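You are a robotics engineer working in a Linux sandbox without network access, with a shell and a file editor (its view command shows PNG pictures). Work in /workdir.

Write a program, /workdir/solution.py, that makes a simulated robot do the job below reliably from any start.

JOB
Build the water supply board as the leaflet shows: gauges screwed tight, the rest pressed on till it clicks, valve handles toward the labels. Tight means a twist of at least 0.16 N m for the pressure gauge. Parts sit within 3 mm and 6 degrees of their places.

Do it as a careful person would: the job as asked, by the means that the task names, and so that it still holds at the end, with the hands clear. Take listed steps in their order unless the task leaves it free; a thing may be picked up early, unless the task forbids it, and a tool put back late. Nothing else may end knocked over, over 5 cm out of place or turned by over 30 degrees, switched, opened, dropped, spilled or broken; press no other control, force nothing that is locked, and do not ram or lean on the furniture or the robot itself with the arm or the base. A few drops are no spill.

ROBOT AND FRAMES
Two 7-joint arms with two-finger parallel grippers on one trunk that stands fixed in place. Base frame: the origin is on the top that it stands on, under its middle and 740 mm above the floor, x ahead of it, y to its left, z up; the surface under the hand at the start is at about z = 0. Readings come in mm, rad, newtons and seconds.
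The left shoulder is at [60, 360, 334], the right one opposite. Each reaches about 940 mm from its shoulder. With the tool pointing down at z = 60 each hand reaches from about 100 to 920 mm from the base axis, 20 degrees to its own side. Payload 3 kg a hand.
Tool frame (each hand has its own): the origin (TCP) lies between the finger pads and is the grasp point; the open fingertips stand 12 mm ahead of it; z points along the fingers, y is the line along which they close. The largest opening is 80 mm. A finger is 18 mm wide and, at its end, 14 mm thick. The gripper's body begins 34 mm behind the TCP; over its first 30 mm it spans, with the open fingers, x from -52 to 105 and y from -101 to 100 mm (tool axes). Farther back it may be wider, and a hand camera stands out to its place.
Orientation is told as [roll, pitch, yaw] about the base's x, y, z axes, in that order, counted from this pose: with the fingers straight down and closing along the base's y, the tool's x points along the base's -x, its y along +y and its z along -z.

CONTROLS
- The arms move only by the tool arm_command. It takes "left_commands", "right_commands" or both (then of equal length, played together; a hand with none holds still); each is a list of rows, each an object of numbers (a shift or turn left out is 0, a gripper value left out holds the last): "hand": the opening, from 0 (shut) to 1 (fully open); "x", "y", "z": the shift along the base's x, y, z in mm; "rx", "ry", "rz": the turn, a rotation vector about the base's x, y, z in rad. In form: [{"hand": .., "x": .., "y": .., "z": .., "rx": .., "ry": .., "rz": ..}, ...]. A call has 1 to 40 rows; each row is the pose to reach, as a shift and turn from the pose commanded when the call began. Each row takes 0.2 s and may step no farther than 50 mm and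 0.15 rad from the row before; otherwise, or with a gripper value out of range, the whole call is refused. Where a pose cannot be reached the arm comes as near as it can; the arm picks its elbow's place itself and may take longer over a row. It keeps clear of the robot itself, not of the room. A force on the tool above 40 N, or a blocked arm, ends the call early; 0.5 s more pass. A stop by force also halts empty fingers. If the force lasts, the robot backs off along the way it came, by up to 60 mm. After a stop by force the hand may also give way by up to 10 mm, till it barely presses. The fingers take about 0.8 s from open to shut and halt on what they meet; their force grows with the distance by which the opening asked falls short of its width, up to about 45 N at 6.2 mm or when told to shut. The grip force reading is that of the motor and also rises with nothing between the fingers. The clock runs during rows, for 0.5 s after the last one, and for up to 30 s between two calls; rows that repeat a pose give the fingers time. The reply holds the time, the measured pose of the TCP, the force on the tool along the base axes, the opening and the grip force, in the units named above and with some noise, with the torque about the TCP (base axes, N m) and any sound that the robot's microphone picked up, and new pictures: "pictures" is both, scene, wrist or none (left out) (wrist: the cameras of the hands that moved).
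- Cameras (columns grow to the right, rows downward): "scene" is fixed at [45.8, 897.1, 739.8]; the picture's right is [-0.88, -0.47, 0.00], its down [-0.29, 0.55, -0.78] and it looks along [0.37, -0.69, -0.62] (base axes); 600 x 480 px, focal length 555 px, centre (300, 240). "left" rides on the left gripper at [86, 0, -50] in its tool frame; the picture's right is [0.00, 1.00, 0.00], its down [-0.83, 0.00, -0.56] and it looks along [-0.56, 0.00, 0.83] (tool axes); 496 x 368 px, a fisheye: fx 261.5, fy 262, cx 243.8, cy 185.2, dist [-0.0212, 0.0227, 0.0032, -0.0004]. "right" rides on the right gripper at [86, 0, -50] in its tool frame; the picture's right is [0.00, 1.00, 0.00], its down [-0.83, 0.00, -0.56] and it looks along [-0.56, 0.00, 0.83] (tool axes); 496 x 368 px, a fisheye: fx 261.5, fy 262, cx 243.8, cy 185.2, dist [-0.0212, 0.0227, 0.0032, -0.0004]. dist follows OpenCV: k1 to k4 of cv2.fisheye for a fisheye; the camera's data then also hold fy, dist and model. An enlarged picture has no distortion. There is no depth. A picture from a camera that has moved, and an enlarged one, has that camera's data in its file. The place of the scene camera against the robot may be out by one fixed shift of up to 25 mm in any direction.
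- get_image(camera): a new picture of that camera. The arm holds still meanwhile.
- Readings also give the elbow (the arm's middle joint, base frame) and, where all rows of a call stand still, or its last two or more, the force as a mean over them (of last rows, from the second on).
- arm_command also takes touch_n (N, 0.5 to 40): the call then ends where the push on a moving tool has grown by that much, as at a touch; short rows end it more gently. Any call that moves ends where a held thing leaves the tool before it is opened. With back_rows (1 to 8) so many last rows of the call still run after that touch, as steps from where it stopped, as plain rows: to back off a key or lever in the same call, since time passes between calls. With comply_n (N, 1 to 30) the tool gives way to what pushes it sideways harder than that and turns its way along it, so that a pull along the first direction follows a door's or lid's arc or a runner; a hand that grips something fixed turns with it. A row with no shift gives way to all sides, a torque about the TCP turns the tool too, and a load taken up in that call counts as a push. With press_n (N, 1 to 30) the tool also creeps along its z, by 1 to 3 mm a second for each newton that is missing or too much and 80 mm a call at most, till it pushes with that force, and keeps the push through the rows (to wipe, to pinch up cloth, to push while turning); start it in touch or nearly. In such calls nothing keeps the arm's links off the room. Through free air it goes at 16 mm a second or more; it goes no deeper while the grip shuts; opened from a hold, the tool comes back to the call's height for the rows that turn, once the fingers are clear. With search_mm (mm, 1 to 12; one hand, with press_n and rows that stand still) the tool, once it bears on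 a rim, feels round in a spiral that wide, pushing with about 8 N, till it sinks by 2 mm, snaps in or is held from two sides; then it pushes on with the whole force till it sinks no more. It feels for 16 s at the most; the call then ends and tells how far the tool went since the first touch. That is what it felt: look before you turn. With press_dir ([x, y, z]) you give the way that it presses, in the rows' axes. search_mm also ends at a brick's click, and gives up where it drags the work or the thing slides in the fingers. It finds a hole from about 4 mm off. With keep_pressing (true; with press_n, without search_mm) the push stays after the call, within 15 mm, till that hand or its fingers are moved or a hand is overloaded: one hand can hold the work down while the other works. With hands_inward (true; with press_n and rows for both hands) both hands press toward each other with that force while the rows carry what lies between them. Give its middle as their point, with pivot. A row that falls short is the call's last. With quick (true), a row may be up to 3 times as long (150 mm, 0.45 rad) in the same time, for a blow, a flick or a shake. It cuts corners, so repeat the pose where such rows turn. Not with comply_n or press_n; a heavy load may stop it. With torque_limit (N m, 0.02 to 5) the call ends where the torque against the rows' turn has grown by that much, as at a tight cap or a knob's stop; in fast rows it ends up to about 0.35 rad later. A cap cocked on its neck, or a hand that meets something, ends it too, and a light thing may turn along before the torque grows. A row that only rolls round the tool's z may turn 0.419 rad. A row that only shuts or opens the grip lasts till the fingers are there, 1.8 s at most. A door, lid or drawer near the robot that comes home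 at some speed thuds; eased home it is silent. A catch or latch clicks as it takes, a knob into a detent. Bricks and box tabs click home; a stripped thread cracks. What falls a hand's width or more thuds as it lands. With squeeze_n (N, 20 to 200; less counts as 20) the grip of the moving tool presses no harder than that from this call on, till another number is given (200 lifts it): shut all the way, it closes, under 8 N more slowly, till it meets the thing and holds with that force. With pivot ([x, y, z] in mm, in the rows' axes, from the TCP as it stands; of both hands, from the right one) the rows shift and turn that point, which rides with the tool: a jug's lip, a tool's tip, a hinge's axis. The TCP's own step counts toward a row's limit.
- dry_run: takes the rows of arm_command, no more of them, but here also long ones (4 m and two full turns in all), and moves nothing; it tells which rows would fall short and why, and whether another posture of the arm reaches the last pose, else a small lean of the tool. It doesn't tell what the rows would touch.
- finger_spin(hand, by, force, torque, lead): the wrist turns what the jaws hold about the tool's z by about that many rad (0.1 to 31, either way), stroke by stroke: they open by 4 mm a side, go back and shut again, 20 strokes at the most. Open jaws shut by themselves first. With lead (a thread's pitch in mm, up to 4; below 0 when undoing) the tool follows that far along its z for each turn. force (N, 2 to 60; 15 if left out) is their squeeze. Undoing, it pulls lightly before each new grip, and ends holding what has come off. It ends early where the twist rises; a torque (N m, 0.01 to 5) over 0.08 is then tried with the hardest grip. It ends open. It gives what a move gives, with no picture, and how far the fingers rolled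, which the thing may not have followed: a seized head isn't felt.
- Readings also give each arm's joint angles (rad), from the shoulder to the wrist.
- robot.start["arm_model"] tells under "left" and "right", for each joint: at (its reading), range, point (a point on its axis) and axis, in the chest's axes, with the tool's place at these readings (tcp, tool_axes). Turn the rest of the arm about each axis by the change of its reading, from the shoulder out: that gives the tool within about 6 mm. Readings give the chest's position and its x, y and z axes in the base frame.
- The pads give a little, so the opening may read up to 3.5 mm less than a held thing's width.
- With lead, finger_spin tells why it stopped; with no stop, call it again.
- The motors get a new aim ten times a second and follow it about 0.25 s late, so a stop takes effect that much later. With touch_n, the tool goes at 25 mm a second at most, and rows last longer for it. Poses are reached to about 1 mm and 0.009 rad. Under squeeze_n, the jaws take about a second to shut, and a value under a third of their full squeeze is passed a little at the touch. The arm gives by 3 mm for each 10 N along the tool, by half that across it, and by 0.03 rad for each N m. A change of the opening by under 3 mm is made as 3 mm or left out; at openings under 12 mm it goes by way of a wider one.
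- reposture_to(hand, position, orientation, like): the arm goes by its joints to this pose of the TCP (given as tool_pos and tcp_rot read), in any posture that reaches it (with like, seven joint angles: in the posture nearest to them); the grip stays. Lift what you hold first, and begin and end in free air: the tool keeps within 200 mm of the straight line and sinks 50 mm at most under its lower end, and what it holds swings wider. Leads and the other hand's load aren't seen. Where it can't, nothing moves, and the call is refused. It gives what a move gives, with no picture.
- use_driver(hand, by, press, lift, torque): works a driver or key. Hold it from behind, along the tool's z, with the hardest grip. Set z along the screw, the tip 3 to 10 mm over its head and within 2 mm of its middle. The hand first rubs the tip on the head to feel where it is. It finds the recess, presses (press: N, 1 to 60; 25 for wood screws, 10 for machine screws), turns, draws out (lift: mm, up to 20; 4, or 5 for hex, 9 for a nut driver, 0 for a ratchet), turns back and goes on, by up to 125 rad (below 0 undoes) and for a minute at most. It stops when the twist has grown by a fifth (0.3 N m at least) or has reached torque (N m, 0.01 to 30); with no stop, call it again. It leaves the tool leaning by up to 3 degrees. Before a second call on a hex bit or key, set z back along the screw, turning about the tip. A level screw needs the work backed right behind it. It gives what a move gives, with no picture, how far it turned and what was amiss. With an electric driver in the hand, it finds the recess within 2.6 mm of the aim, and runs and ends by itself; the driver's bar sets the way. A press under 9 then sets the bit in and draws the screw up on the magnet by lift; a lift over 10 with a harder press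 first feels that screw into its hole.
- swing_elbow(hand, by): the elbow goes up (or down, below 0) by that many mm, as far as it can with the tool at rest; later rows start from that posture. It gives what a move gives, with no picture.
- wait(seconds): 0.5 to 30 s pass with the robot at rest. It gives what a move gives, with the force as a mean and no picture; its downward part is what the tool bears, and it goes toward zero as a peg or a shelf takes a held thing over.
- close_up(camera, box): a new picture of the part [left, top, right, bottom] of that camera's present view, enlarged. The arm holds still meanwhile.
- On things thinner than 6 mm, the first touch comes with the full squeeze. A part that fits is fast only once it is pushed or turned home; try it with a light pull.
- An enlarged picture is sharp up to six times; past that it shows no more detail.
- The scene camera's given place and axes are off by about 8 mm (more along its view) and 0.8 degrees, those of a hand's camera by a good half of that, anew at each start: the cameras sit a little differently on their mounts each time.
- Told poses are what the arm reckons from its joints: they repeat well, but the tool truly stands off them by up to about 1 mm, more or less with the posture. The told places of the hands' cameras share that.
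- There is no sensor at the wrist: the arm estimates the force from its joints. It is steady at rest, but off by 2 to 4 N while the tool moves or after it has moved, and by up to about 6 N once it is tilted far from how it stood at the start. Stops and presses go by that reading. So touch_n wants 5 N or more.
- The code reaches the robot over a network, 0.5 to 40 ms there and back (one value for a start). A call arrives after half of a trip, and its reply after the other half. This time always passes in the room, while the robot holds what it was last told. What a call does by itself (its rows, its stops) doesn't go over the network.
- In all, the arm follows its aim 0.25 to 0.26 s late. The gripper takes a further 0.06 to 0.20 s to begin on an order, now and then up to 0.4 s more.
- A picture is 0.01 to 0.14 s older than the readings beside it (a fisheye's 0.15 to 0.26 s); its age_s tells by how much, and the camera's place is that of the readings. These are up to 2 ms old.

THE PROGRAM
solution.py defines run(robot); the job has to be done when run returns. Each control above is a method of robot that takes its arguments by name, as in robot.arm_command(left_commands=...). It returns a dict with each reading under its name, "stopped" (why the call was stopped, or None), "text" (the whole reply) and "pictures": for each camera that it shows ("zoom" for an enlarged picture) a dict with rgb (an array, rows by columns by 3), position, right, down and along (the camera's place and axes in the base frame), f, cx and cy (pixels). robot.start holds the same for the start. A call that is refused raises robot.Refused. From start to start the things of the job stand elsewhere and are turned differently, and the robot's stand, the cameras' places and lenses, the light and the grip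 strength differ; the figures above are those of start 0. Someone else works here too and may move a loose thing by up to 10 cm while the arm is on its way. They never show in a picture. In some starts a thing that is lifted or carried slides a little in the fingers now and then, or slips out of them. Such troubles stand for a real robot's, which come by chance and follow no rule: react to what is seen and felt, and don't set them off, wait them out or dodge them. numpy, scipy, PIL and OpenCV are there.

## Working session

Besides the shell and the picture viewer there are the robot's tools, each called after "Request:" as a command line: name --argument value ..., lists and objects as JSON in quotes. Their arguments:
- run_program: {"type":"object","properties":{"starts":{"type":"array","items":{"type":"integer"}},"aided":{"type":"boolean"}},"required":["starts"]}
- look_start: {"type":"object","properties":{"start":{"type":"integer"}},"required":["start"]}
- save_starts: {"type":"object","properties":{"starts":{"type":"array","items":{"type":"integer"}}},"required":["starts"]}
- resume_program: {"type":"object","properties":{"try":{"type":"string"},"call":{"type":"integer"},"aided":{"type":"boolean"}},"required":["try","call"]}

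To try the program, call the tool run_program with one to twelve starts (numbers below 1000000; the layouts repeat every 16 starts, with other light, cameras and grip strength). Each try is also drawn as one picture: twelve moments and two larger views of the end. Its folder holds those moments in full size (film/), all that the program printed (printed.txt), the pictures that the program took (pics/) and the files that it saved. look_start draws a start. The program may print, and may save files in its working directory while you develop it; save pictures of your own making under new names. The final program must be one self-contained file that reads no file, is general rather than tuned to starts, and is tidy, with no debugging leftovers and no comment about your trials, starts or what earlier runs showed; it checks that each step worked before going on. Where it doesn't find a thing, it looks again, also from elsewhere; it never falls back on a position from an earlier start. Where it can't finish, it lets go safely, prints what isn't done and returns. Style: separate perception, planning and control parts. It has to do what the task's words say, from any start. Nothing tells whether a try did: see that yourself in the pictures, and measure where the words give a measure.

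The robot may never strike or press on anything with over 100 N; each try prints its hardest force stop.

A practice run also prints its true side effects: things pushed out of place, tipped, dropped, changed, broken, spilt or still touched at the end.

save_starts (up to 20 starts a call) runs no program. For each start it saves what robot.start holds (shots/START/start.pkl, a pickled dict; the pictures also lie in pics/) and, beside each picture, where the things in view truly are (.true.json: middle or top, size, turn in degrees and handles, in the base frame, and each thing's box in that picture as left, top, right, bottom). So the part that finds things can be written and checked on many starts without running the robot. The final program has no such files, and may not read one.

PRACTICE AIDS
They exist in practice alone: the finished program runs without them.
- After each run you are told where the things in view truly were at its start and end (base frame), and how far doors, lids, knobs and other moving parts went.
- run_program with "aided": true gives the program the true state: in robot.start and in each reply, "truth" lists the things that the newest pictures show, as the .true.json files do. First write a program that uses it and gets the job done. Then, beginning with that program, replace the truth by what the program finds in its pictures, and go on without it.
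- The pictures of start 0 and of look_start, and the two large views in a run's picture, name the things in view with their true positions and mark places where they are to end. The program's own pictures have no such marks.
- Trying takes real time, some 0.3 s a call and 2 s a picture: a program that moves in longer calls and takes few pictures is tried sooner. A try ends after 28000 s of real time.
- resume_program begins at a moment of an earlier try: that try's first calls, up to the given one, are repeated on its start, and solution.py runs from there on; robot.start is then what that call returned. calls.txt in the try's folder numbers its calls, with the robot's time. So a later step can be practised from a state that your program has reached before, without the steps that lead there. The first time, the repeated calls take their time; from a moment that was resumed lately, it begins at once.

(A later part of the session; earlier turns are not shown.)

```bash
cd /workdir; cat src/35_perception.py
```

```text
# ======================================================================================================
# Perception: finding the board and the parts
# ======================================================================================================

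WOOD = np.array([0.19, 0.0, -0.26])
BARE_WOOD = np.stack(np.meshgrid(np.linspace(-30, -5, 12), np.linspace(-160, 160, 60), [BOARD_TOP]), -1)[:, :, 0]


def match(body, turns, plan, evidence, palette, heights=(0.0,)):
    """Tries a body in each orientation all over the plan.

    evidence holds, for each view, its eye and a picture on the plan that speaks for (above zero) or against
    each colour of the palette. heights are those tried for the body's lowest point.
    Returns (score, pose) for each orientation, best first; the score is an area.
    """
    corners = body.corners()
    middle = (corners.min(0) + corners.max(0)) / 2
    count = int(1.35 * np.linalg.norm(corners - middle, axis=1).max() / plan.step) + 2
    padded = [cv2.copyMakeBorder(e, *[count] * 4, cv2.BORDER_CONSTANT) for _, e in evidence]
    lookups, found = {}, []
    for orientation in turns:
        rest = round((carry(orientation, middle)[2] - carry(orientation, corners)[:, 2].min()) / 2) * 2
        centred = orientation @ pose(-middle)
        placed = body.moved(pose(plan.centre) @ centred)
        maps = [cv2.matchTemplate(picture, plan.draw(placed, eye, palette, count).astype(np.float32), cv2.TM_CCORR)
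                for (eye, _), picture in zip(evidence, padded)]
        best = (-np.inf, None)
        for height in heights:
            z = rest + height
            if z not in lookups:
                places = plan.points * (1, 1, 0) + z * UP
                lookups[z] = places, [(plan.cell(places, eye) + plan.count).astype(np.float32) for eye, _ in evidence]
            places, cells = lookups[z]
            total = sum(cv2.remap(m, c, None, cv2.INTER_LINEAR) for m, c in zip(maps, cells))
            _, score, _, (column, row) = cv2.minMaxLoc(total)
            score *= plan.step ** 2 / len(maps) * (1 - 0.001 * height)
            if score > best[0]:
                best = (score, pose(places[row, column]) @ centred)
        found.append(best)
    return sorted(found, key=lambda entry: -entry[0])


def find_board(view):
    """The rough pose of the board from its wood and its coloured labels, or None."""
    plan = Plan((330, 0, BOARD_TOP), 420, 4)
    seen, palette = plan.colours(view), ('wood', 'red', 'blue')
    evidence = np.stack([seen['wood'] - 0.5, 6 * seen['red'], 6 * seen['blue'] + seen['paper']], -1)
    evidence = (evidence * view.shows(plan.points)[..., None]).astype(np.float32)
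    turns = [turn(UP, yaw) for yaw in np.arange(-60, 61, 2) * DEG]
    score, T = match(BOARD_BASE + BOARD_LABELS, turns, plan, [(view.eye, evidence)], palette)[0]
    return shift(z=-T[2, 3]) @ T if score > 20000 else None


def calibrate(board, views):
    """Finds the board's pose and each camera's true pose and colour cast from views of the labels.

    The finger pads, which must be open in the views, tie each camera to its hand.

    Returns the pose and how well each view agrees with it.
    """
    cameras = list({id(view.calibration): view.calibration for view in views}.values())
    for camera in cameras:
        wood = [np.log(view.sample(carry(board, BARE_WOOD), 1.0) + 6.0).reshape(-1, 3)
                for view in views if view.calibration is camera]
        logs = np.concatenate(wood)
        camera.cast = np.median(logs - logs[:, 1:2], axis=0) - WOOD

    def placed(x):
        for camera, offset in zip(cameras, x[4:].reshape(-1, 6)):
            camera.offset = offset.copy()
        for view in views + bare:
            view.update()
        return board @ pose(x[:3]) @ turn(UP, x[3])

    def misfit(x):
        motion = placed(x) @ back
        return np.concatenate([e.misfit(motion) for e in labels] + [e.misfit(np.eye(4)) for e in pads])

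    bare = [view.uncovered() for view in views]
    spread = np.array([20, 20, 0.3, 0.1] + [5, 5, 10, 0.01, 0.01, 0.01] * len(cameras))
    x = np.r_[np.zeros(4), np.concatenate([camera.offset for camera in cameras])]
    for span in (16, 13, 9, 6, 4, 3, 2, 1.5, 1.5):
        back = inverse(placed(x))
        found = [find_edges(BOARD_LABELS.moved(placed(x)), BOARD_BASE.moved(placed(x)), view, span, 4)
                 for view in views]
        labels = [e for e in found if e]
        pads = [find_edges(OPEN_PADS.moved(view.tool), NOTHING, view, min(span, 3), 1.5) for view in bare if span < 5]
        pads = [e for e in pads if e]
        x = solve(misfit, *edge_weights(labels + pads, span), x, spread)
    board = placed(x)
    return board, [agreement(e, board @ back) if e else 0.0 for e in found]


PART_COLOURS = ('brass', 'bore', 'copper', 'red', 'blue', 'black', 'white', 'wood')
DOUBT = 0.4


class Patch:
    """What some views show of a square of the bench, less what the known things account for."""

    def __init__(self, centre, half, step, views, known):
        self.plan, self.eyes = Plan(centre, half, step), [view.eye for view in views]
        self.evidence = []
        for view in views:
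            open_to_view = view.shows(self.plan.points)
            if open_to_view.any():
                open_to_view[open_to_view] = ~view.hides(self.plan.points[open_to_view])
            self.evidence.append({colour: (likeness - np.float32(DOUBT)) * open_to_view
                                  for colour, likeness in self.plan.colours(view).items() if colour in PART_COLOURS})
        self.discount(known)

    def merge(self):
        """Lays the views together, as if all were seen from straight above."""
        stacks = {colour: np.array([evidence[colour] for evidence in self.evidence]) for colour in PART_COLOURS}
        self.evidence = [{colour: (stack.sum(0) / (stack != 0).sum(0).clip(1, None)).astype(np.float32)
                          for colour, stack in stacks.items()}]
        self.eyes = [self.plan.centre + 1e5 * UP]
        return self

    def masks(self, body):
        for eye, evidence in zip(self.eyes, self.evidence):
            yield cv2.dilate(self.plan.draw(body, eye, ('any',)), np.ones((3, 3), np.uint8)) > 0, evidence

    def discount(self, body):
        near = body.near(self.plan.centre, 1.5 * self.plan.count * self.plan.step + 40)
        for mask, evidence in self.masks(Body(s for s in near.solids if s.colour != 'wood')):
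            for picture in evidence.values():
                picture[mask] = 0

    def forget(self, body, colours):
        for mask, evidence in self.masks(body):
            for colour in colours:
                evidence[colour][mask] = -DOUBT

    def amount(self, colour):
        """The largest area of a colour that any view shows."""
        return max((evidence[colour] > 0).sum() for evidence in self.evidence) * self.plan.step ** 2

    def search(self, kind, turns):
        """The best score and pose for a kind of part in each of these orientations, best first."""
        pictures = [(eye, np.stack([evidence[c] * weight for c, weight in kind.colours.items()], -1))
                    for eye, evidence in zip(self.eyes, self.evidence)]
        return match(kind.body, turns, self.plan, pictures, tuple(kind.colours), (0, 5, 10, 16))

    def confirms(self, part):
        """Whether a part's colours show where they should: one of them plainly, and all but white, which may lie
        in the shade, a little."""
        palette = tuple(part.kind.colours)
        counts, sums = np.full(len(palette), 1e-3), np.zeros(len(palette))
        for eye, evidence in zip(self.eyes, self.evidence):
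            pictures = np.stack([evidence[colour] for colour in palette], -1)
            masks = self.plan.draw(part.body, eye, palette) * (pictures != 0)
            counts += masks.sum((0, 1))
            sums += (masks * (pictures + DOUBT)).sum((0, 1))
        shares = {colour: total / count for colour, total, count in zip(palette, sums, counts)
                  if count * self.plan.step ** 2 > 100 * len(self.eyes)}
        return (max(shares.get('brass', 0), shares.get('white', 0)) > 0.5
                and all(share > 0.22 for colour, share in shares.items() if colour not in ('white', 'copper')))


def settle(part, known):
    """Sets a part down on the bench or the wood under it; one that is round is turned to have its x on top."""
    corners = part.body.corners()
    gaps = corners[:, 2].copy()
    for solid in known.solids:
        if solid.colour == 'wood':
            over = (np.abs(carry(inverse(solid.frame), corners)) < solid.half - 3)[:, :2].all(1)
            gaps[over] = np.minimum(gaps, corners[:, 2] - solid.corners[:, 2].max())[over]
    if abs(gaps.min()) < 7:
        part.pose = shift(z=-gaps.min()) @ part.pose
    if part.kind.is_round:
        part.pose = part.pose @ turn(UP, heading(part.pose[2]))
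    return part


def refine(part, views, known):
    """Finds how a part rests near where it is thought to be. Returns None if the views don't bear it out."""
    kind = part.kind
    patch = Patch(part.centre, 1.2 * kind.radius + 10, max(1.2, kind.radius / 60), views, known)
    near = known.near(part.centre, kind.radius + 30)
    ranked = patch.search(kind, [pose(axes=part.pose[:3, :3]) @ lean for lean in kind.leans] or kind.rests)
    if ranked[0][0] <= 0:
        return None
    fits = [fit_pose(kind.body, T, views, near, (6, 6, 3, 0.001, 0.001, 0.3))
            for score, T in ranked[:6] if score > 0.6 * ranked[0][0]]
    score, T = ranked[0]
    for _ in range(6):
        better = patch.search(kind, [pose(axes=T[:3, :3]) @ turn(axis, side * 6 / kind.radius)
                                     for axis in np.eye(3)[:2 if kind.is_round else 3] for side in (1, -1)])[0]
        if better[0] < 1.01 * score:
            break
        score, T = better
    starts = [T, max(fits, key=lambda fit: fit[1])[0]]
    leaning = [fit_pose(kind.body, start, views, near, (6, 6, 4, 0.2, 0.2, 0.2)) for start in starts]
    doubt = 0.06 if kind in FITTINGS else 0.15
    part = Part(kind, *max(fits + [(T, agreed - doubt) for T, agreed in leaning], key=lambda fit: fit[1]))
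    return settle(part, near) if part.certainty > 0.3 and patch.confirms(part) else None


def clear_views(body, views, count=3):
    """The few views that together show a body best."""
    points = body.centres
    merits = np.array([(view.shows(points) & ~view.hides(points)) * unit(view.eye - points)[:, 2] ** 3
                       / view.grain(points.mean(0)) for view in views])
    sights = unit(np.array([view.eye for view in views]) - points.mean(0))
    need, chosen = np.ones(len(points)), []
    while len(chosen) < count and (merits @ need).max() > 0:
        best = np.argmax(merits @ need)
        need[merits[best] > 0] /= 3
        merits[sights @ sights[best] > np.cos(12 * DEG)] /= 10
        merits[best] = 0
        chosen.append(views[best])
    return chosen


def find_parts(patch, views, known, kinds):
    """The parts of these kinds that a patch shows."""
    found = []
    for kind in kinds:
        last = np.inf
        for _ in range(6):
            if any(patch.amount(colour) < 50 for colour in kind.colours if colour in ROW_X):
                break
            score, T = patch.search(kind, kind.rests)[0]
            if score < kind.least_score or np.isclose(score, last):
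                break
            rough, last = Part(kind, T), score
            best = clear_views(rough.body, views, 5 if kind in HEADERS.values() else 3)
            part = refine(rough, best, known) if best else None
            if part:
                known += part.body
                found.append(part)
            elif kind is not STOP:
                patch.forget(rough.body, set(kind.colours) - {'brass'})
                continue
            patch.discount((part or rough).body)
    return found


def find_pegboard(patch, views, known):
    """The pose of the pegboard, from its wood, or None."""
    seen = patch.evidence[0]
    evidence = (np.maximum(seen['wood'], seen['brass'] / 2) * (known.distance(patch.plan.points) > 3))[..., None]
    turns = [turn(UP, yaw) for yaw in np.arange(-90, 90, 4) * DEG]
    score, T = match(PEGBOARD_PLATE, turns, patch.plan, [(patch.eyes[0], evidence)], ('wood',))[0]
    if score < 8000:
        return None
    return fit_pose(PEGBOARD_PLATE, shift(z=-T[2, 3]) @ T, clear_views(PEGBOARD.moved(T), views, 5), known,
                    (10, 10, 0.01, 1e-4, 1e-4, 0.1), (10, 6, 4, 3))[0]


def fit_held(part, tool, views, others):
    """The pose of a held part, which lies centred between the pads, and how well the views agree."""
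    closing = tool[:3, 1]
    axes = np.roll(axes_from(closing, part.pose[:3, 2] + 0.01 * tool[:3, 2]), -1, axis=1)
    spin = 0.001 if part.kind.is_round else 0.2
    fits = [fit_pose(part.kind.body, part.pose, views, others, (4, 1.5, 5, 0.002, swing, spin), spans, axes)
            for swing, spans in ((0.002, (7, 5, 3, 2, 1.2)), (0.2, (12, 8, 5, 3, 2, 1.2)))]
    return fits[1] if fits[1][1] > fits[0][1] + 0.05 else fits[0]


def find_seat(bench, place, view, held=NOTHING):
    """The pose of a place as one view shows it: by the header that it is on, or else by the board's labels."""
    header = bench.fitted.get(HEADER_PLACES[place.row]) if place.kind in FITTINGS else None
    if header:
        marks, others = header.body.near(bench.seat(place)[:3, 3], 15), bench.things([header])
    else:
        marks = BOARD_LABELS.moved(bench.board)
        others = sum((part.body for part in bench.fitted.values()), BOARD_BASE.moved(bench.board))
    error, score = fit_pose(marks, np.eye(4), [view], others + held, (1.5, 1.5, 0.01, 1e-4, 1e-4, 0.003), (3, 2, 1.2))
    return (error if score > 0.25 else np.eye(4)) @ bench.seat(place)


class Tile:
    """A square of the bench and the enlarged pictures taken of it."""

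    def __init__(self, centre, half, furniture):
        self.centre, self.half, self.views = centre, half, []
        points = Plan(centre, half - 10, (half - 10) / 2.999).points.reshape(-1, 3)
        self.points = points[furniture.distance(points) > 12]
        self.times_seen = np.zeros(len(self.points))

    def holds(self, point, border=0):
        return np.abs(point - self.centre)[:2].max() < self.half + border

    def unseen(self):
        return self.points[self.times_seen < 2]

    def is_seen(self):
        return len(self.unseen()) <= 2

    def gains_by(self, view):
        """Whether an enlargement of this view would add much."""
        sight, points = view.eye - self.centre, self.unseen()
        if self.is_seen() or unit(sight)[2] < np.sin(52 * DEG) or not view.shows(self.centre, 70):
            return False
        return (all(angle_between(sight, other.eye - self.centre) > 22 * DEG for other in self.views)
                and np.mean(view.shows(points) & ~view.hides(points)) > 0.8)

    def add(self, view):
        self.views.append(view)
        self.times_seen += view.shows(self.points) & ~view.hides(self.points)

    def parts(self, views, known, kinds):
        """The parts of these kinds that lie in the square. The views, which may be others', serve to pose them."""
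        patch = Patch(self.centre, self.half + 45, 2.5, self.views[:4], known)
        return [part for part in find_parts(patch, views, known, kinds) if self.holds(part.centre, 10)]
```

```bash
cd /workdir; cat src/40_planning.py | head -290
```

```text
# ======================================================================================================
# Planning
# ======================================================================================================

class Bench:
    """What is known of the workplace."""

    def __init__(self, board):
        self.board = board
        self.pegboard = NOTHING
        self.loose = []
        self.fitted = {}

    def seat(self, place):
        return self.board @ shift(ROW_X[place.row], 0, CLIP_FLOOR) @ place.seat

    def missing(self, kind):
        """How many parts of a kind are still needed and not yet found."""
        needed = sum(place.kind is kind and place not in self.fitted for place in PLACES)
        return max(0, needed - sum(part.kind is kind for part in self.loose))

    def furniture(self):
        return (LEAFLET + NEXT_BENCH).moved(self.board)

    def things(self, but=()):
        """All that lies on the bench."""
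        parts = [part for part in [*self.fitted.values(), *self.loose] if part not in but]
        return sum((part.body for part in parts), (BOARD_BASE + BOARD_LABELS).moved(self.board) + self.pegboard)

    def obstacles(self, but=()):
        return self.things(but) + self.furniture() + BENCH_TOP.moved(self.board)

    def lane(self):
        """Where things are carried: so that one that slips doesn't fall far, nor off the bench."""
        return Body([block('', *zip(BENCH_LOW + 50, BENCH_HIGH - 50), (0, 300))]).moved(self.board)

    def finished(self):
        """The parts as they will stand on the finished board."""
        return sum((place.kind.body.moved(self.seat(place)) for place in PLACES), NOTHING)

    def grid(self, pitch, border):
        """Points spread over the bench top."""
        xs, ys = (np.linspace(low + border, high - border, int(round((high - low - 2 * border) / pitch)) + 1)
                  for low, high in zip(BENCH_LOW, BENCH_HIGH))
        return carry(self.board, np.array([(x, y, 0) for y in ys for x in xs]))


JOINT_WEIGHT = np.array([1.2, 1.2, 0.8, 0.8, 0.5, 0.5, 0.3])
HOME = np.array([0.0, -0.45, 0.0, 2.2, 0.0, 1.35, 0.0])
PARKED = np.array([0.45, -0.3, -1.3, 1.9, 0.0, 1.44, 0.0])
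ROOM_LOW, ROOM_HIGH = np.array([-330, -880, 0]), np.array([950, 880, 1150])
MARGIN = 12


def joint_distance(a, b):
    return np.linalg.norm((a - b) * JOINT_WEIGHT, axis=-1)


def to_end(joints):
    return np.minimum(joints - JOINT_LOW, JOINT_HIGH - joints)


def strain(joints):
    """How awkward a posture is: joints near their ends, or the elbow and the forearm twisted."""
    return (0.15 / (to_end(joints) + 0.02)).sum(-1) + 0.25 * joints[..., 2] ** 2 + 0.1 * joints[..., 4] ** 2


@dataclass
class Way:
    """Poses for the tool to go straight through, and the posture in which the arm starts on them."""
    poses: list
    posture: np.ndarray
    cost: float


class Space:
    """The room of one arm while the other rests.

    In transit all of the arm stays above the floor height, and its load within the lane.
    """

    def __init__(self, hand, obstacles, other_joints=PARKED, lane=NOTHING, floor=68):
        self.hand, self.lane, self.floor = hand, lane, floor
        solids = (obstacles + MAST + FEET[OTHER[hand]]).solids
        self.tall = Body(s for s in solids if s.corners[:, 2].max() > floor)
        self.low = Body(s for s in solids if floor / 2 < s.corners[:, 2].max() <= floor)
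        self.other = ball_centres(OTHER[hand], other_joints)
        self.load = np.zeros((0, 3))

    def beside(self, other_joints):
        space = copy.copy(self)
        space.other = ball_centres(OTHER[self.hand], other_joints)
        return space

    def carrying(self, kind, grasp):
        space = copy.copy(self)
        space.load = carry(inverse(grasp.local), kind.samples)
        return space

    def room(self, joints, in_transit=True):
        """For each posture, the least distance from the arm to anything; at work, the hand doesn't count."""
        centres = np.concatenate([ball_centres(self.hand, joints), carry(tool_pose(self.hand, joints), self.load)], 1)
        radii, links = np.r_[BALL_RADII, [10] * len(self.load)], np.r_[BALL_LINKS, [8] * len(self.load)]
        chosen = links < (9 if in_transit else 8)
        centres, radii, links = centres[:, chosen], radii[chosen], links[chosen]
        gaps = np.minimum((centres - ROOM_LOW).min(-1), (ROOM_HIGH - centres).min(-1))
        floor = self.floor - MARGIN if in_transit else self.floor / 2 - MARGIN
        gaps[:, links > 2] = np.minimum(gaps, centres[..., 2] - floor)[:, links > 2]
        for mine, body in ((links > 0, self.tall), (links > 4, FEET[self.hand]),
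                           (links == 8, COLUMNS) if in_transit else (links > 2, self.low)):
            gaps[:, mine] = np.minimum(gaps[:, mine], body.distance(centres[:, mine], 120))
        for mine, theirs, their_radii in ((links >= 7, centres[:, links <= 3], radii[links <= 3]),
                                          (links > 2, self.other[None], BALL_RADII)):
            apart = np.linalg.norm(centres[:, mine, None] - theirs[:, None], axis=-1) - their_radii
            gaps[:, mine] = np.minimum(gaps[:, mine], apart.min(-1))
        return (gaps - radii).min(1)

    def stray(self, joints):
        """For each posture, how far the load is outside its lane."""
        if not len(self.load):
            return np.zeros(len(joints))
        return self.lane.distance(carry(tool_pose(self.hand, joints), self.load.mean(0)), 500).clip(0, None)

    def reach(self, poses, near, from_transit=True):
        """The best way for the tool to go straight through the poses, or None."""
        options = postures(self.hand, poses[0])
        options = options[(to_end(options) > JOINT_SLACK * from_transit).all(1)]
        if len(options):
            options = options[self.room(options, from_transit) > MARGIN]
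        if not len(options):
            return None
        latest, cost = options, strain(options)
        for T in poses[1:]:
            further = postures(self.hand, T, 144)
            if not len(further):
                return None
            steps = joint_distance(latest[:, None], further)
            latest = further[steps.argmin(1)]
            blocked = (steps.min(1) > 0.8) | (self.room(latest, in_transit=False) < MARGIN)
            cost = cost + strain(latest) / len(poses) + 100 * blocked
        cost = np.where(cost < 10, cost + joint_distance(options, near), np.inf)
        return Way(poses, options[cost.argmin()], cost.min()) if cost.min() < np.inf else None

    def route(self, start, goal, chance, direct=True):
        """Postures to pass through, the goal last, or None."""
        ends = np.array([start, goal])
        tight, leeway = self.room(ends) - 2, self.stray(ends).max() + 15

        def free(a, b):
            steps = np.linspace(a, b, int(joint_distance(a, b) / 0.03) + 3)
            margin = (tight + 40 * joint_distance(steps[:, None], ends)).min(1).clip(None, MARGIN)
            return (self.room(steps) > margin).all() and self.stray(steps).max() < leeway

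        if direct and free(start, goal):
            return [goal]
        for scatter in (0.15, 0.3, 0.45, 0.6):
            along, homeward = chance.uniform(-0.3, 1.3, (250, 1)).clip(0, 1), chance.uniform(0, 1, (250, 1))
            vias = start + along * (goal - start)
            vias += homeward * (HOME - vias) * (0.5, 1, 1, 1, 1, 1, 0) + chance.normal(0, scatter, vias.shape)
            vias = vias.clip(JOINT_LOW + 0.15, JOINT_HIGH - 0.15)
            nodes = np.concatenate([ends, vias[(self.room(vias) > 3 * MARGIN) & (self.stray(vias) < leeway)][:45]])
            way = shortest_way(nodes, free)
            if way:
                return way
            leeway += 60
        return None


def shortest_way(nodes, free):
    """The nodes that lead from the first to the second, in steps that are free; or None."""
    lengths = joint_distance(nodes[:, None], nodes) + 0.2
    lengths[0, 1] = lengths[1, 0] = 0
    checked = set()
    for _ in range(150):
        before = dijkstra(lengths, indices=0, return_predecessors=True)[1]
        if before[1] < 0:
            break
        way = [1]
        while way[0]:
            way.insert(0, before[way[0]])
        for a, b in zip(way, way[1:]):
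            if (a, b) not in checked and not free(nodes[a], nodes[b]):
                lengths[a, b] = lengths[b, a] = 0
                break
            checked.add((a, b))
        else:
            return list(nodes[way[1:]])
    return None


def plan_look(space, near, points, distance, blockers, earlier=(), azimuths=range(0, 360, 30), elevations=(56, 72)):
    """A posture from which the hand's camera sees the points, from another side than the earlier eyes did."""
    target, options = points.mean(0), []
    for azimuth, elevation in itertools.product(azimuths, elevations):
        level = carry(turn(UP, azimuth * DEG), EX)
        outward = level * np.cos(elevation * DEG) + UP * np.sin(elevation * DEG)
        eye = target + distance * outward
        if eye[0] < 70:
            continue
        apart = min([angle_between(outward, other - target) for other in earlier], default=np.pi)
        fault = 12 * blockers.blocks(eye, points).mean() + 8 * ramp(apart, 55 * DEG, 10 * DEG)
        for roll in (0, 50, -50):
            camera = pose(eye, axes_from(-outward, np.cross(level, UP))) @ turn(UP, roll * DEG)
            options.append((fault + abs(roll) / 100, camera @ inverse(CAMERA_MOUNT)))
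    best = (np.inf, None)
    for fault, T in sorted(options, key=lambda option: option[0]):
        way = space.reach([T], near) if fault + 1 < best[0] else None
        if way and fault + way.cost < best[0]:
            best = (fault + way.cost, way.posture)
    return best[1]


@dataclass(eq=False)
class Grasp:
    """The tool's pose in a part's frame, the point that the fingers shut on and the width that they find there.

    The fingers come down turned by the skew, and as a rule turn the part straight as they shut.
    """
    local: np.ndarray
    point: tuple
    width: float
    upright: bool = False
    merit: float = 0.0
    spare: float = 12.0
    skew: float = 0.0

    @property
    def opening(self):
        return self.width + self.spare + 24 * abs(self.skew)

    def tool(self, part):
        T = part.pose @ self.local
        if not self.skew:
            return T
        pivot = carry(part.pose, self.point)
        return pose(pivot) @ turn(UP, self.skew) @ pose(-pivot) @ T


@lru_cache(maxsize=None)
def hand_skin(opening):
    """Points on the fingers, and on the rest of the hand."""
    solids = hand_body(opening).solids
    return Body(solids[:4]).skin(6), Body(solids[4:]).skin(14)


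def clearance(poses, points, obstacles, reach):
    """For each pose, the least distance from the points to the obstacles; below zero it is only rough."""
    room = obstacles.distance(carry(poses, points[::11]), reach).min(1)
    room[room > 0] = obstacles.distance(carry(poses[room > 0], points), reach).min(1)
    return room


def hand_room(poses, opening, obstacles):
    """For each tool pose, the least distance to the obstacles from the fingers and from the rest of the hand."""
    rooms = [clearance(poses.reshape(-1, 4, 4), points, obstacles, 15) for points in hand_skin(round(opening))]
    return np.reshape(rooms, (2, *poses.shape[:-2]))


def upright_grasps(kind):
    """The grasps from above by which a part can be fitted. Those are best that show the camera a valve's handle."""
    point, width = kind.upright
    yaws = (0, 180) if kind in HEADERS.values() else range(-165, 181, 15)
    return [Grasp(pose(point) @ turn(UP, (yaw + 180) * DEG) @ FINGERS_DOWN, point, width, True,
                  10.0 - (0 if kind.is_round else abs(yaw) / 90)) for yaw in yaws]


@lru_cache(maxsize=64)
def side_grasps(kind, up):
    """All other grasps that come down steeply enough on a part, in whose frame the vertical is up."""
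    angles = np.arange(0, 360, 7.5) * DEG
    rays = np.stack([np.cos(angles), np.sin(angles), 0 * angles], 1)
    across = [(np.cross(UP, ray), ray * np.sin(lean) + UP * np.cos(lean))
              for ray in rays[::2] for lean in angles[:25:2]]
    along = [(UP, ray) for ray in rays]
    grasps = []
    for holds, ways, base in ((kind.grips, across, 0.0), (kind.pinches, along, -3.0)):
        ways = [(closing, outward) for closing, outward in ways
                if outward @ up > np.cos(50 * DEG) and abs(closing @ up) < np.sin(33 * DEG)]
        for (rank, (point, width)), (closing, outward), flip, rise in itertools.product(
                enumerate(holds), ways, (1, -1), (3.5, 7, 10)):
            local = pose(point + rise * outward, axes_from(-outward, flip * np.cross(outward, closing)))
            merit = base - 0.25 * rank - 0.035 * rise ** 2 - 3 * angle_between(outward, up) - 4 * abs(closing @ up)
            grasps.append(Grasp(local, point, width, merit=merit))
    return grasps


def cramped_grasps(part, obstacles):
    """Grasps for a lying part in a tight spot, found by varying those that leave the hand the most room."""
```

```bash
cd /workdir; cat src/40_planning.py | tail -n +291
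```

```text
    chance, up = np.random.default_rng(0), unit(part.pose[2, :3] * (1, 1, 0))
    low, high = np.array([(-55 * DEG, 55 * DEG), (-28 * DEG, 28 * DEG), (3, 10), (-5, 5)]).T
    holds = [(hold, UP) for hold in part.kind.grips] + [(hold, np.cross(up, UP)) for hold in part.kind.pinches]
    for ((point, width), across), flip in itertools.product(holds, (1, -1)):
        level = pose(point, axes_from(-up, flip * across))
        trials = chance.uniform(low, high, (300, 4))
        for _ in range(5):
            grasps = [Grasp(level @ turn(EY, lean) @ shift(aside, 0, -rise), point, width, skew=skew,
                            merit=-4 * abs(skew) - 0.2 * rise) for lean, skew, rise, aside in trials]
            fingers, rest = hand_room(np.array([grasp.tool(part) for grasp in grasps]), width + 15, obstacles)
            merits = np.minimum(np.minimum(fingers + 2, rest), 6) + [0.3 * grasp.merit for grasp in grasps]
            best = np.argsort(-merits)[:8]
            if merits[best[0]] < -12:
                break
            scatter = chance.normal(0, 0.07, (8, 15, 4)) * (high - low)
            trials = np.r_[trials[best], (trials[best, None] + scatter).reshape(-1, 4).clip(low, high)]
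        yield from (grasps[k] for k in best)


def candidate_grasps(part, obstacles):
    """Batches of grasps for a resting part, the plainest first."""
    plain = [grasp for grasp in upright_grasps(part.kind) if grasp.tool(part)[2, 2] < -np.cos(50 * DEG)]
    plain += side_grasps(part.kind, tuple(part.pose[2, :3].round(2)))
    yield plain
    if part.kind in FITTINGS and abs(part.pose[2, 2]) < 0.5:
        yield [replace(grasp, skew=skew) for grasp in plain for skew in (-18 * DEG, 18 * DEG)]
        yield list(cramped_grasps(part, obstacles))
        yield [replace(grasp, skew=skew) for grasp in plain for skew in (-35 * DEG, 35 * DEG)]


def above(T, height=45):
    """The pose from which the tool comes down to another: as straight above it as the pads allow."""
    closing = T[:3, 1]
    return pose(height * unit(UP - closing[2] * closing)) @ T


def free_grasps(part, obstacles, grasps, is_wanted):
    """Those of the grasps that are wanted and for which the hand has room, best first."""
    body, found = part.body, []
    for opening in {round(grasp.opening) for grasp in grasps}:
        group = [grasp for grasp in grasps if round(grasp.opening) == opening]
        poses = np.array([grasp.tool(part) for grasp in group])
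        rest = clearance(poses, hand_skin(0)[1], obstacles, 13)
        group, poses, rest = list(itertools.compress(group, rest > 3)), poses[rest > 3], rest[rest > 3]
        for spare in (12, 7) if group else ():
            points = hand_skin(round(replace(group[0], spare=spare).opening))[0]
            fingers = clearance(poses, points, obstacles, 4)
            merits = 1.2 * np.minimum(fingers, 3.3) + 0.4 * np.minimum(rest, 12) + 0.25 * spare
            found += [replace(group[k], merit=group[k].merit + merits[k], spare=spare)
                      for k in np.flatnonzero(fingers > 0.8)]
    obstacles = obstacles + body
    for grasp in filter(is_wanted, sorted(found, key=lambda grasp: -grasp.merit)):
        T = grasp.tool(part)
        if (hand_room(T, grasp.opening + 6 - grasp.spare, body) > (1, 3)).all():
            if hand_room(np.array([above(T, height) for height in (12, 26, 45)]), grasp.opening, obstacles).min() > 0.8:
                yield grasp


def taking_grasps(grasps, held, margin=2.0):
    """Those of the grasps by which the other hand can take over a part so held, best first.

    Fingers that close across the giver's are best: between them the two pairs of pads set the part straight.
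    """
    if not grasps:
        return []
    poses = inverse(held.local) @ np.array([grasp.local for grasp in grasps])
    giver = hand_body(held.width) + Body(hand_body(held.width + 12).solids[:4])
    fingers, rest = np.min([hand_room(shift(z=-away) @ poses @ shift(z=-back), opening, giver)
                            for opening, back, away in ((grasps[0].width, 0, 0), (grasps[0].width, 0, -20),
                                                        (grasps[0].opening, 0, 0), (grasps[0].opening, 20, 0))], 0)
    merits = (np.minimum(fingers, 4) + 0.2 * np.minimum(rest, 15) - 5 * np.abs(poses[:, 1, 1])
              + [grasp.merit for grasp in grasps])
    return [grasps[k] for k in np.argsort(-merits, kind='stable') if fingers[k] > margin and rest[k] > 3 * margin]


ENTRIES = [65 * UP, 40 * UP] + [carry(turn(UP, bearing * DEG), offset) for offset in ((90, 0, 65), (170, 0, 45))
                                for bearing in range(0, 360, 45)] + [15 * UP]


def plan_way_down(space, T, opening, obstacles, near=HOME):
    """A clear way down to a tool pose, from where the arm can swing with the space's load; or None."""
    over = above(T)
    if not space.reach([over, T], near, from_transit=False):
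        return None
    for offset in ENTRIES:
        line = np.array([pose(share * offset) @ over for share in np.linspace(1, 0.15, 7)])
        way = space.reach([line[0], over, T], near)
        if way and min(hand_room(line, opening, obstacles).min(), obstacles.distance(carry(line, space.load)).min()) > 3:
            return way
    return None


def plan_seatings(bench, space, grasp, place, near=HOME):
    """Ways to bring a held part down on its place."""
    obstacles = bench.obstacles([bench.fitted.get(place)]) + KEEP_OFF
    space = space.carrying(place.kind, grasp)
    for yaw in range(0, 360, 30) if place.kind.is_round else (0,):
        T = bench.seat(place) @ turn(UP, yaw * DEG) @ grasp.local
        way = hand_room(T, grasp.opening, obstacles).min() > 1.5 and plan_way_down(space, T, grasp.opening, obstacles, near)
        if way:
            yield way


def seating_grasps(bench, place):
    """For each hand, the upright grasps with which it can reach a place."""
    grasps, found = upright_grasps(place.kind), {}
    for hand in HANDS:
        space = Space(hand, bench.obstacles())
        if place.kind.is_round:
            found[hand] = grasps if any(plan_seatings(bench, space, grasps[0], place)) else []
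        else:
            found[hand] = [grasp for grasp in grasps if any(plan_seatings(bench, space, grasp, place))]
    return found


@dataclass
class Pick:
    hand: str
    part: Part
    grasp: Grasp
    way: Way

    def resembles(self, other):
        move, rotation = difference(self.way.poses[-1], other.way.poses[-1])
        return self.hand == other.hand and np.linalg.norm(move) < 12 and np.linalg.norm(rotation) < 20 * DEG


def plan_picks(part, obstacles, finals=None):
    """Ways to pick up a part, best first.

    With finals, the grasps by which each hand can fit it, only those that are one of them or lead to one.
    """
    def serves(hand, grasp):
        if finals is None:
            return True
        if grasp.upright:
            return any(np.allclose(grasp.local, final.local) for final in finals[hand])
        alike = (hand, *grasp.local[2].round(1), np.linalg.norm(grasp.local[:2, 3]).round(1))
        if alike not in passable:
            passable[alike] = part.kind in FITTINGS and bool(taking_grasps(finals[OTHER[hand]], grasp))
        return passable[alike]

    spaces, obstacles, passable = {hand: Space(hand, obstacles) for hand in HANDS}, obstacles + KEEP_OFF, {}
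    nearby = obstacles.near(part.centre, 330)
    for grasps in candidate_grasps(part, nearby):
        useful = free_grasps(part, nearby, grasps, lambda grasp: any(serves(hand, grasp) for hand in HANDS))
        for grasp in itertools.islice(useful, 150):
            ways = {hand: plan_way_down(spaces[hand].carrying(part.kind, grasp), grasp.tool(part), grasp.opening,
                                        obstacles) for hand in HANDS if serves(hand, grasp)}
            for hand in sorted(filter(ways.get, ways), key=lambda hand: ways[hand].cost):
                yield Pick(hand, part, grasp, ways[hand])


def nearer_hand(point):
    return 'left' if point[1] > 0 else 'right'


def gets_shut_in(bench, part):
    """Whether a loose fitting would be in the way of the finished board, or out of reach beside it."""
    finished = bench.finished()
    gap = finished.distance(carry(part.pose, part.kind.samples), 200).min()
    if part.kind not in FITTINGS or gap > 150:
        return False
    return gap < 10 or not any(plan_picks(part, bench.obstacles(bench.loose) + finished))


@dataclass
class Meeting:
    giving: Way
    taking: Way
    grasp: Grasp


STAND_OFF = shift(z=-70)


def plan_meetings(bench, giver, held, finals, near):
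    """Ways for the hands to meet over the bench, so that the other takes a part upright; best first."""
    taker, obstacles = OTHER[giver], bench.obstacles()
    spots = bench.grid(90, 130)
    over_board = BOARD_BASE.moved(bench.board).distance(spots) < 40
    faults = np.abs(spots - (380, 0, 0)) @ (1 / 250, 1 / 300, 0) + 1.2 * over_board
    faults += 10 * ((bench.furniture() + TRUNK).distance(spots, 150) < 130)
    options = []
    for (rank, grasp), k, yaw, tip, height in itertools.product(
            enumerate(taking_grasps(finals, held)[:4]), np.argsort(faults)[:8],
            (0, 30, -30, 60, -60), (0, 25, -25), (175, 260)):
        fault = faults[k] + 0.6 * rank + abs(yaw) / 90 + abs(tip) / 60 + height / 120
        options.append((fault, grasp, pose(spots[k] + height * UP) @ turn(UP, yaw * DEG) @ turn(EX, tip * DEG)))
    options.sort(key=lambda option: option[0])
    spaces = {hand: Space(hand, obstacles) for hand in HANDS}
    for batch in range(0, len(options), 60):
        found = []
        for fault, grasp, spot in options[batch:batch + 60]:
            a, b = held.local[:3, 2], grasp.local[:3, 2]
            between = pose(grasp.local[:3, 3], axes_from(a + b + 0.01 * held.local[:3, 0], a - b))
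            T = spot @ pose(axes=axes_from(-UP, -SIDE[giver] * EY)) @ inverse(between)
            giving = spaces[giver].reach([T @ held.local, T @ held.local @ STAND_OFF], near)
            taking = giving and spaces[taker].beside(giving.posture).reach(
                [T @ grasp.local @ STAND_OFF, T @ grasp.local], HOME)
            if taking:
                found.append((fault + giving.cost + taking.cost, Meeting(giving, taking, grasp)))
        yield from (meeting for _, meeting in sorted(found, key=lambda entry: entry[0])[:3])


def resting_attitude(kind, grasp):
    """The orientation in which a part can be put down that leaves the tool the most upright."""
    outward = -grasp.local[:3, 2]
    rests = kind.rests
    if kind.is_round:
        rests = [rest @ turn(UP, heading(rest[2]) - heading(outward)) for rest in rests]
    return max(rests, key=lambda rest: rest[2, :3] @ outward - 0.2 * (0.2 < abs(rest[2, 2]) < 0.9))


def plan_put_downs(bench, space, kind, grasp, start, finals):
    """Ways to lay a held part on a free spot of the bench: those first from where it can go to its place."""
    spots, obstacles, lane = bench.grid(45, 110), bench.obstacles() + KEEP_OFF, bench.lane()
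    around = bench.things() + bench.finished() + bench.furniture() + TRUNK
    room = np.minimum(around.distance(spots + 12 * UP, 200) - 0.6 * kind.radius, 85)
    cramped = ramp((bench.furniture() + MAST).distance(spots + 12 * UP, 200), 170, 0)
    reach = {hand: np.linalg.norm(spots - arm_base(hand)[:3, 3], axis=1) for hand in HANDS}
    takers = [hand for hand in HANDS if finals[hand]] or HANDS
    farthest = np.maximum(reach[space.hand], np.min([reach[hand] for hand in takers], 0))
    awkward = ramp(COLUMNS.distance(spots, 300), 260, 60) + 3 * ramp(farthest, 760, 1060)
    space, rest = space.carrying(kind, grasp), resting_attitude(kind, grasp) @ pose(-kind.middle)
    rest = shift(z=-carry(rest, kind.body.corners())[:, 2].min()) @ rest
    spare = []
    for spot in spots[np.argsort(np.linalg.norm(spots - start, axis=1) / 25 + 80 * (cramped + awkward) - room)[:80]]:
        ways = []
        for yaw in range(0, 360, 30):
            T = pose(spot) @ turn(UP, yaw * DEG) @ rest
            tool, samples = T @ grasp.local, carry(T, kind.samples)
            if (around.distance(samples).min() > 15 and lane.distance(samples).max() < 1
                    and hand_room(tool, grasp.opening, obstacles)[1] > 4):
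                ways.append(plan_way_down(space, tool, grasp.opening, obstacles))
        for way in sorted(filter(None, ways), key=lambda way: way.cost)[:2]:
            laid = Part(kind, way.poses[-1] @ inverse(grasp.local))
            if len(spare) > 11 or any(plan_picks(laid, bench.obstacles() + bench.finished(), finals)):
                yield way
            else:
                spare.append(way)
    yield from spare
```

```bash
cd /workdir; cat src/50_control.py
```

```text
# ======================================================================================================
# Control
# ======================================================================================================

class Setback(Exception):
    """A step didn't go as planned. where is the spot that needs another look, if there is one."""

    def __init__(self, message, where=None):
        super().__init__(message)
        self.where = where


class Refusal(Setback):
    """The robot refused a call."""


class Rig:
    """The robot, its latest readings, and the number of clicks that it has heard."""

    def __init__(self, robot):
        self.robot, self.readings, self.clicks, self.arms = robot, dict(robot.start), 0, {}
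        self.arms = {hand: Arm(self, hand) for hand in HANDS}

    def call(self, control, **arguments):
        try:
            reply = getattr(self.robot, control)(**arguments)
        except self.robot.Refused as refusal:
            raise Refusal(f'{control} was refused: {refusal}') from refusal
        self.readings.update(reply)
        self.clicks += any(sound in str(reply.get('heard')) for sound in ('snap', 'click'))
        for arm in self.arms.values():
            arm.check_hold()
        return reply

    def body(self):
        return sum((arm_body(arm.hand, arm.joints) + hand_body(arm.opening).moved(arm.pose)
                    for arm in self.arms.values()), TRUNK)


class Arm:
    """One arm with its hand and camera, and the kind of part that it holds, by which grasp."""

    def __init__(self, rig, hand):
        self.rig, self.hand = rig, hand
        self.load, self.grasp = None, None
        self.trail, self.way = [], None
        self.calibration, self.chance = Calibration(), np.random.default_rng(0)
        self.lens = View(rig.call('get_image', camera=hand)['pictures'][hand], np.eye(4), self.calibration)

    def reading(self, name):
        return np.array(self.rig.readings[f'{self.hand}_{name}'], float)

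    @property
    def pose(self):
        axes = Rotation.from_euler('xyz', self.reading('tcp_rot')).as_matrix()
        return pose(self.reading('tool_pos'), axes) @ FINGERS_DOWN

    @property
    def joints(self):
        return self.reading('joint angles')

    @property
    def opening(self):
        return float(self.reading('grip_width'))

    @property
    def part(self):
        return Part(self.load, self.pose @ inverse(self.grasp.local))

    def picture(self, scenery=NOTHING):
        reply = self.rig.call('get_image', camera=self.hand)
        return View(reply['pictures'][self.hand], self.pose, self.calibration, self.rig.body() + scenery)

    def sight(self, scenery=NOTHING):
        """The camera as it now stands, without a new picture."""
        self.lens.tool, self.lens.cover = self.pose, self.rig.body() + scenery
        self.lens.update()
        return self.lens

    def close_up(self, centre, half, scenery=NOTHING):
        """A picture of all within half of a point, enlarged unless that fills the view."""
        middle = self.sight().project(centre).clip(20, self.lens.size - 20)
        radius = self.lens.focal[0] * np.arctan(half / np.linalg.norm(centre - self.lens.eye))
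        if radius > 175:
            return self.picture(scenery)
        box = np.r_[(middle - radius).clip(0, None), np.minimum(middle + radius, self.lens.size)]
        reply = self.rig.call('close_up', camera=self.hand, box=[int(round(edge)) for edge in box])
        return View(reply['pictures']['zoom'], self.pose, self.calibration, self.rig.body() + scenery)

    def check_hold(self):
        if self.load and self.opening < 3:
            lost, self.load = self.part, None
            raise Setback(f'the {lost.kind.name} slipped out of the {self.hand} hand', lost.centre)

    def command(self, rows, **options):
        return self.rig.call('arm_command', **{f'{self.hand}_commands': rows}, **options)

    def rows(self, path, step):
        """Rows that lead the tool straight through the poses, at most step apart."""
        start, rows = self.pose, []
        for a, b in zip([start, *path], path):
            move, rotation = difference(a, b)
            count = int(max(np.linalg.norm(move), 200 * np.linalg.norm(rotation)) / step) + 1
            for share in np.arange(1, count + 1) / count:
                T = pose(share * move + a[:3, 3]) @ turn(rotation, share) @ pose(axes=a[:3, :3])
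                values = np.concatenate(difference(start, T)).tolist()
                rows.append(dict(zip(('x', 'y', 'z', 'rx', 'ry', 'rz'), values)))
        return rows

    def can_follow(self, path):
        reply = self.rig.call('dry_run', **{f'{self.hand}_commands': self.rows(path, 30)})
        return not any('fall short' in key for key in reply)

    def short_of(self, T):
        return np.linalg.norm(T[:3, 3] - self.pose[:3, 3])

    def move(self, *path, step=20):
        """Goes straight through the poses in free air."""
        for _ in range(3):
            rows = self.rows(path, step)
            if self.command(rows + rows[-1:])['stopped']:
                break
            if self.short_of(path[-1]) < 1.5:
                return
            path = path[-1:]
        if self.short_of(path[-1]) > 8:
            raise Setback(f'the {self.hand} hand was held up')

    def feel(self, T, force=8):
        """Goes slowly toward a pose, till it touches something. Returns how far it stopped short."""
        self.command(self.rows([T], max(2.5, self.short_of(T) / 36)), touch_n=force)
        return self.short_of(T)

    def rise_to(self, height):
        self.move(shift(z=height - self.pose[2, 3]) @ self.pose)

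    def leave(self):
        """Goes back up the way by which it came down."""
        if self.way:
            entry, over, _ = self.way.poses
            lifted = above(self.pose, max(0.0, over[2, 3] - self.pose[2, 3]))
            self.move(lifted, pose(entry[:3, 3], lifted[:3, :3]))
            self.way = None

    def travel(self, space, goal):
        """Goes by its joints to a posture. Returns whether it got there."""
        for attempt in range(4):
            route = space.route(self.joints, goal, self.chance, direct=attempt == 0)
            if route is None:
                return False
            for start, end in zip([self.joints, *route], route):
                self.trail.append(self.joints)
                if not self.swing(start, end):
                    break
            else:
                return True
        return False

    def step_back(self):
        """Retraces its last swing. Returns whether there was one."""
        return bool(self.trail) and self.swing(self.joints, self.trail.pop())

    def swing(self, start, end):
        """Goes from one posture to another in short steps. Returns whether it could keep to that line."""
        line = np.linspace(start, end, int(np.abs(end - start).max() / 0.8) + 2)
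        for last, posture in zip(line, line[1:]):
            if joint_distance(self.joints, last) > 0.3:
                return False
            T = tool_pose(self.hand, posture)
            try:
                reply = self.rig.call('reposture_to', hand=self.hand, position=T[:3, 3].tolist(),
                                      orientation=roll_pitch_yaw(T @ FINGERS_DOWN).tolist(), like=posture.tolist())
            except Refusal:
                return False
            if reply['stopped'] and self.short_of(T) > 10:
                raise Setback(f'the {self.hand} arm was stopped: {reply["stopped"]}')
        return True

    def open(self, opening):
        self.load = None
        if abs(opening - self.opening) > 1.5:
            self.command([{'hand': min(opening / 80, 1.0)}])

    def shut(self):
        """Shuts the fingers with their whole force."""
        self.command([{'hand': 0.0}] * 2)

    def take(self, part, grasp):
        """Feels its way to a part, and grips it."""
        T = grasp.tool(part)
        if self.feel(T) > 2.5:
            raise Setback(f'the {self.hand} hand touched something on its way to the {part.kind.name}', part.centre)
        self.shut()
        width = self.opening
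        if not -3.5 < width - grasp.width < 3.5 + 24 * abs(grasp.skew):
            self.open(grasp.opening)
            raise Setback(f'the {self.hand} hand shut to {width:.0f} mm on the {part.kind.name}', part.centre)
        if width > grasp.width + 3.5:
            grasp = replace(grasp, local=inverse(part.pose) @ T, width=width, upright=False)
        self.load, self.grasp = part.kind, replace(grasp, skew=0.0, spare=12.0)

    def let_go(self):
        """Lowers what it holds till that bears on something, lets go and rises clear."""
        start = self.pose
        self.feel(shift(z=-start[2, 3]) @ start, 10)
        self.open(self.grasp.opening)
        self.move(pose(start[:3, 3], self.pose[:3, :3]))

    def press(self, force, seconds, **options):
        """Presses straight down."""
        self.command([{'z': 0.0}] * int(seconds / 0.2), press_n=force, press_dir=[0, 0, -1], **options)

    def shove(self, depth):
        """Adds a short push to a press, for what takes more than a steady press may give."""
        self.command([{'z': -depth}, {'z': -depth}, {'z': 3.0}])

    def ease(self):
        """Takes the push off what the tool bears on."""
        for _ in range(3):
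            push = self.reading('force')[2]
            if push < 6:
                return
            self.command([{'z': 0.3 * (push - 2)}])

    def screw(self, angle, torque):
        """Screws what stands between the fingers in, or out. Returns how far it turned, and whether it got tight."""
        self.load, turned = None, 0.0
        for _ in range(4):
            reply = self.rig.call('finger_spin', hand=self.hand, by=angle - turned, force=20, torque=torque,
                                  lead=np.copysign(GAUGE_PITCH, angle))
            turned += np.copysign(float(reply.get('fingers rolled', 0)), angle)
            if reply['stopped'] or abs(turned) > abs(angle) - 0.2:
                break
        return turned, 'rose to the torque' in reply['text']

    def twist(self, angle, torque):
        """Turns slowly about the vertical, unless that takes more than the torque."""
        T = self.pose
        T[:3] = np.c_[turn(UP, angle)[:3, :3] @ T[:3, :3], T[:3, 3]]
        self.command(self.rows([T], 4), torque_limit=torque)
```

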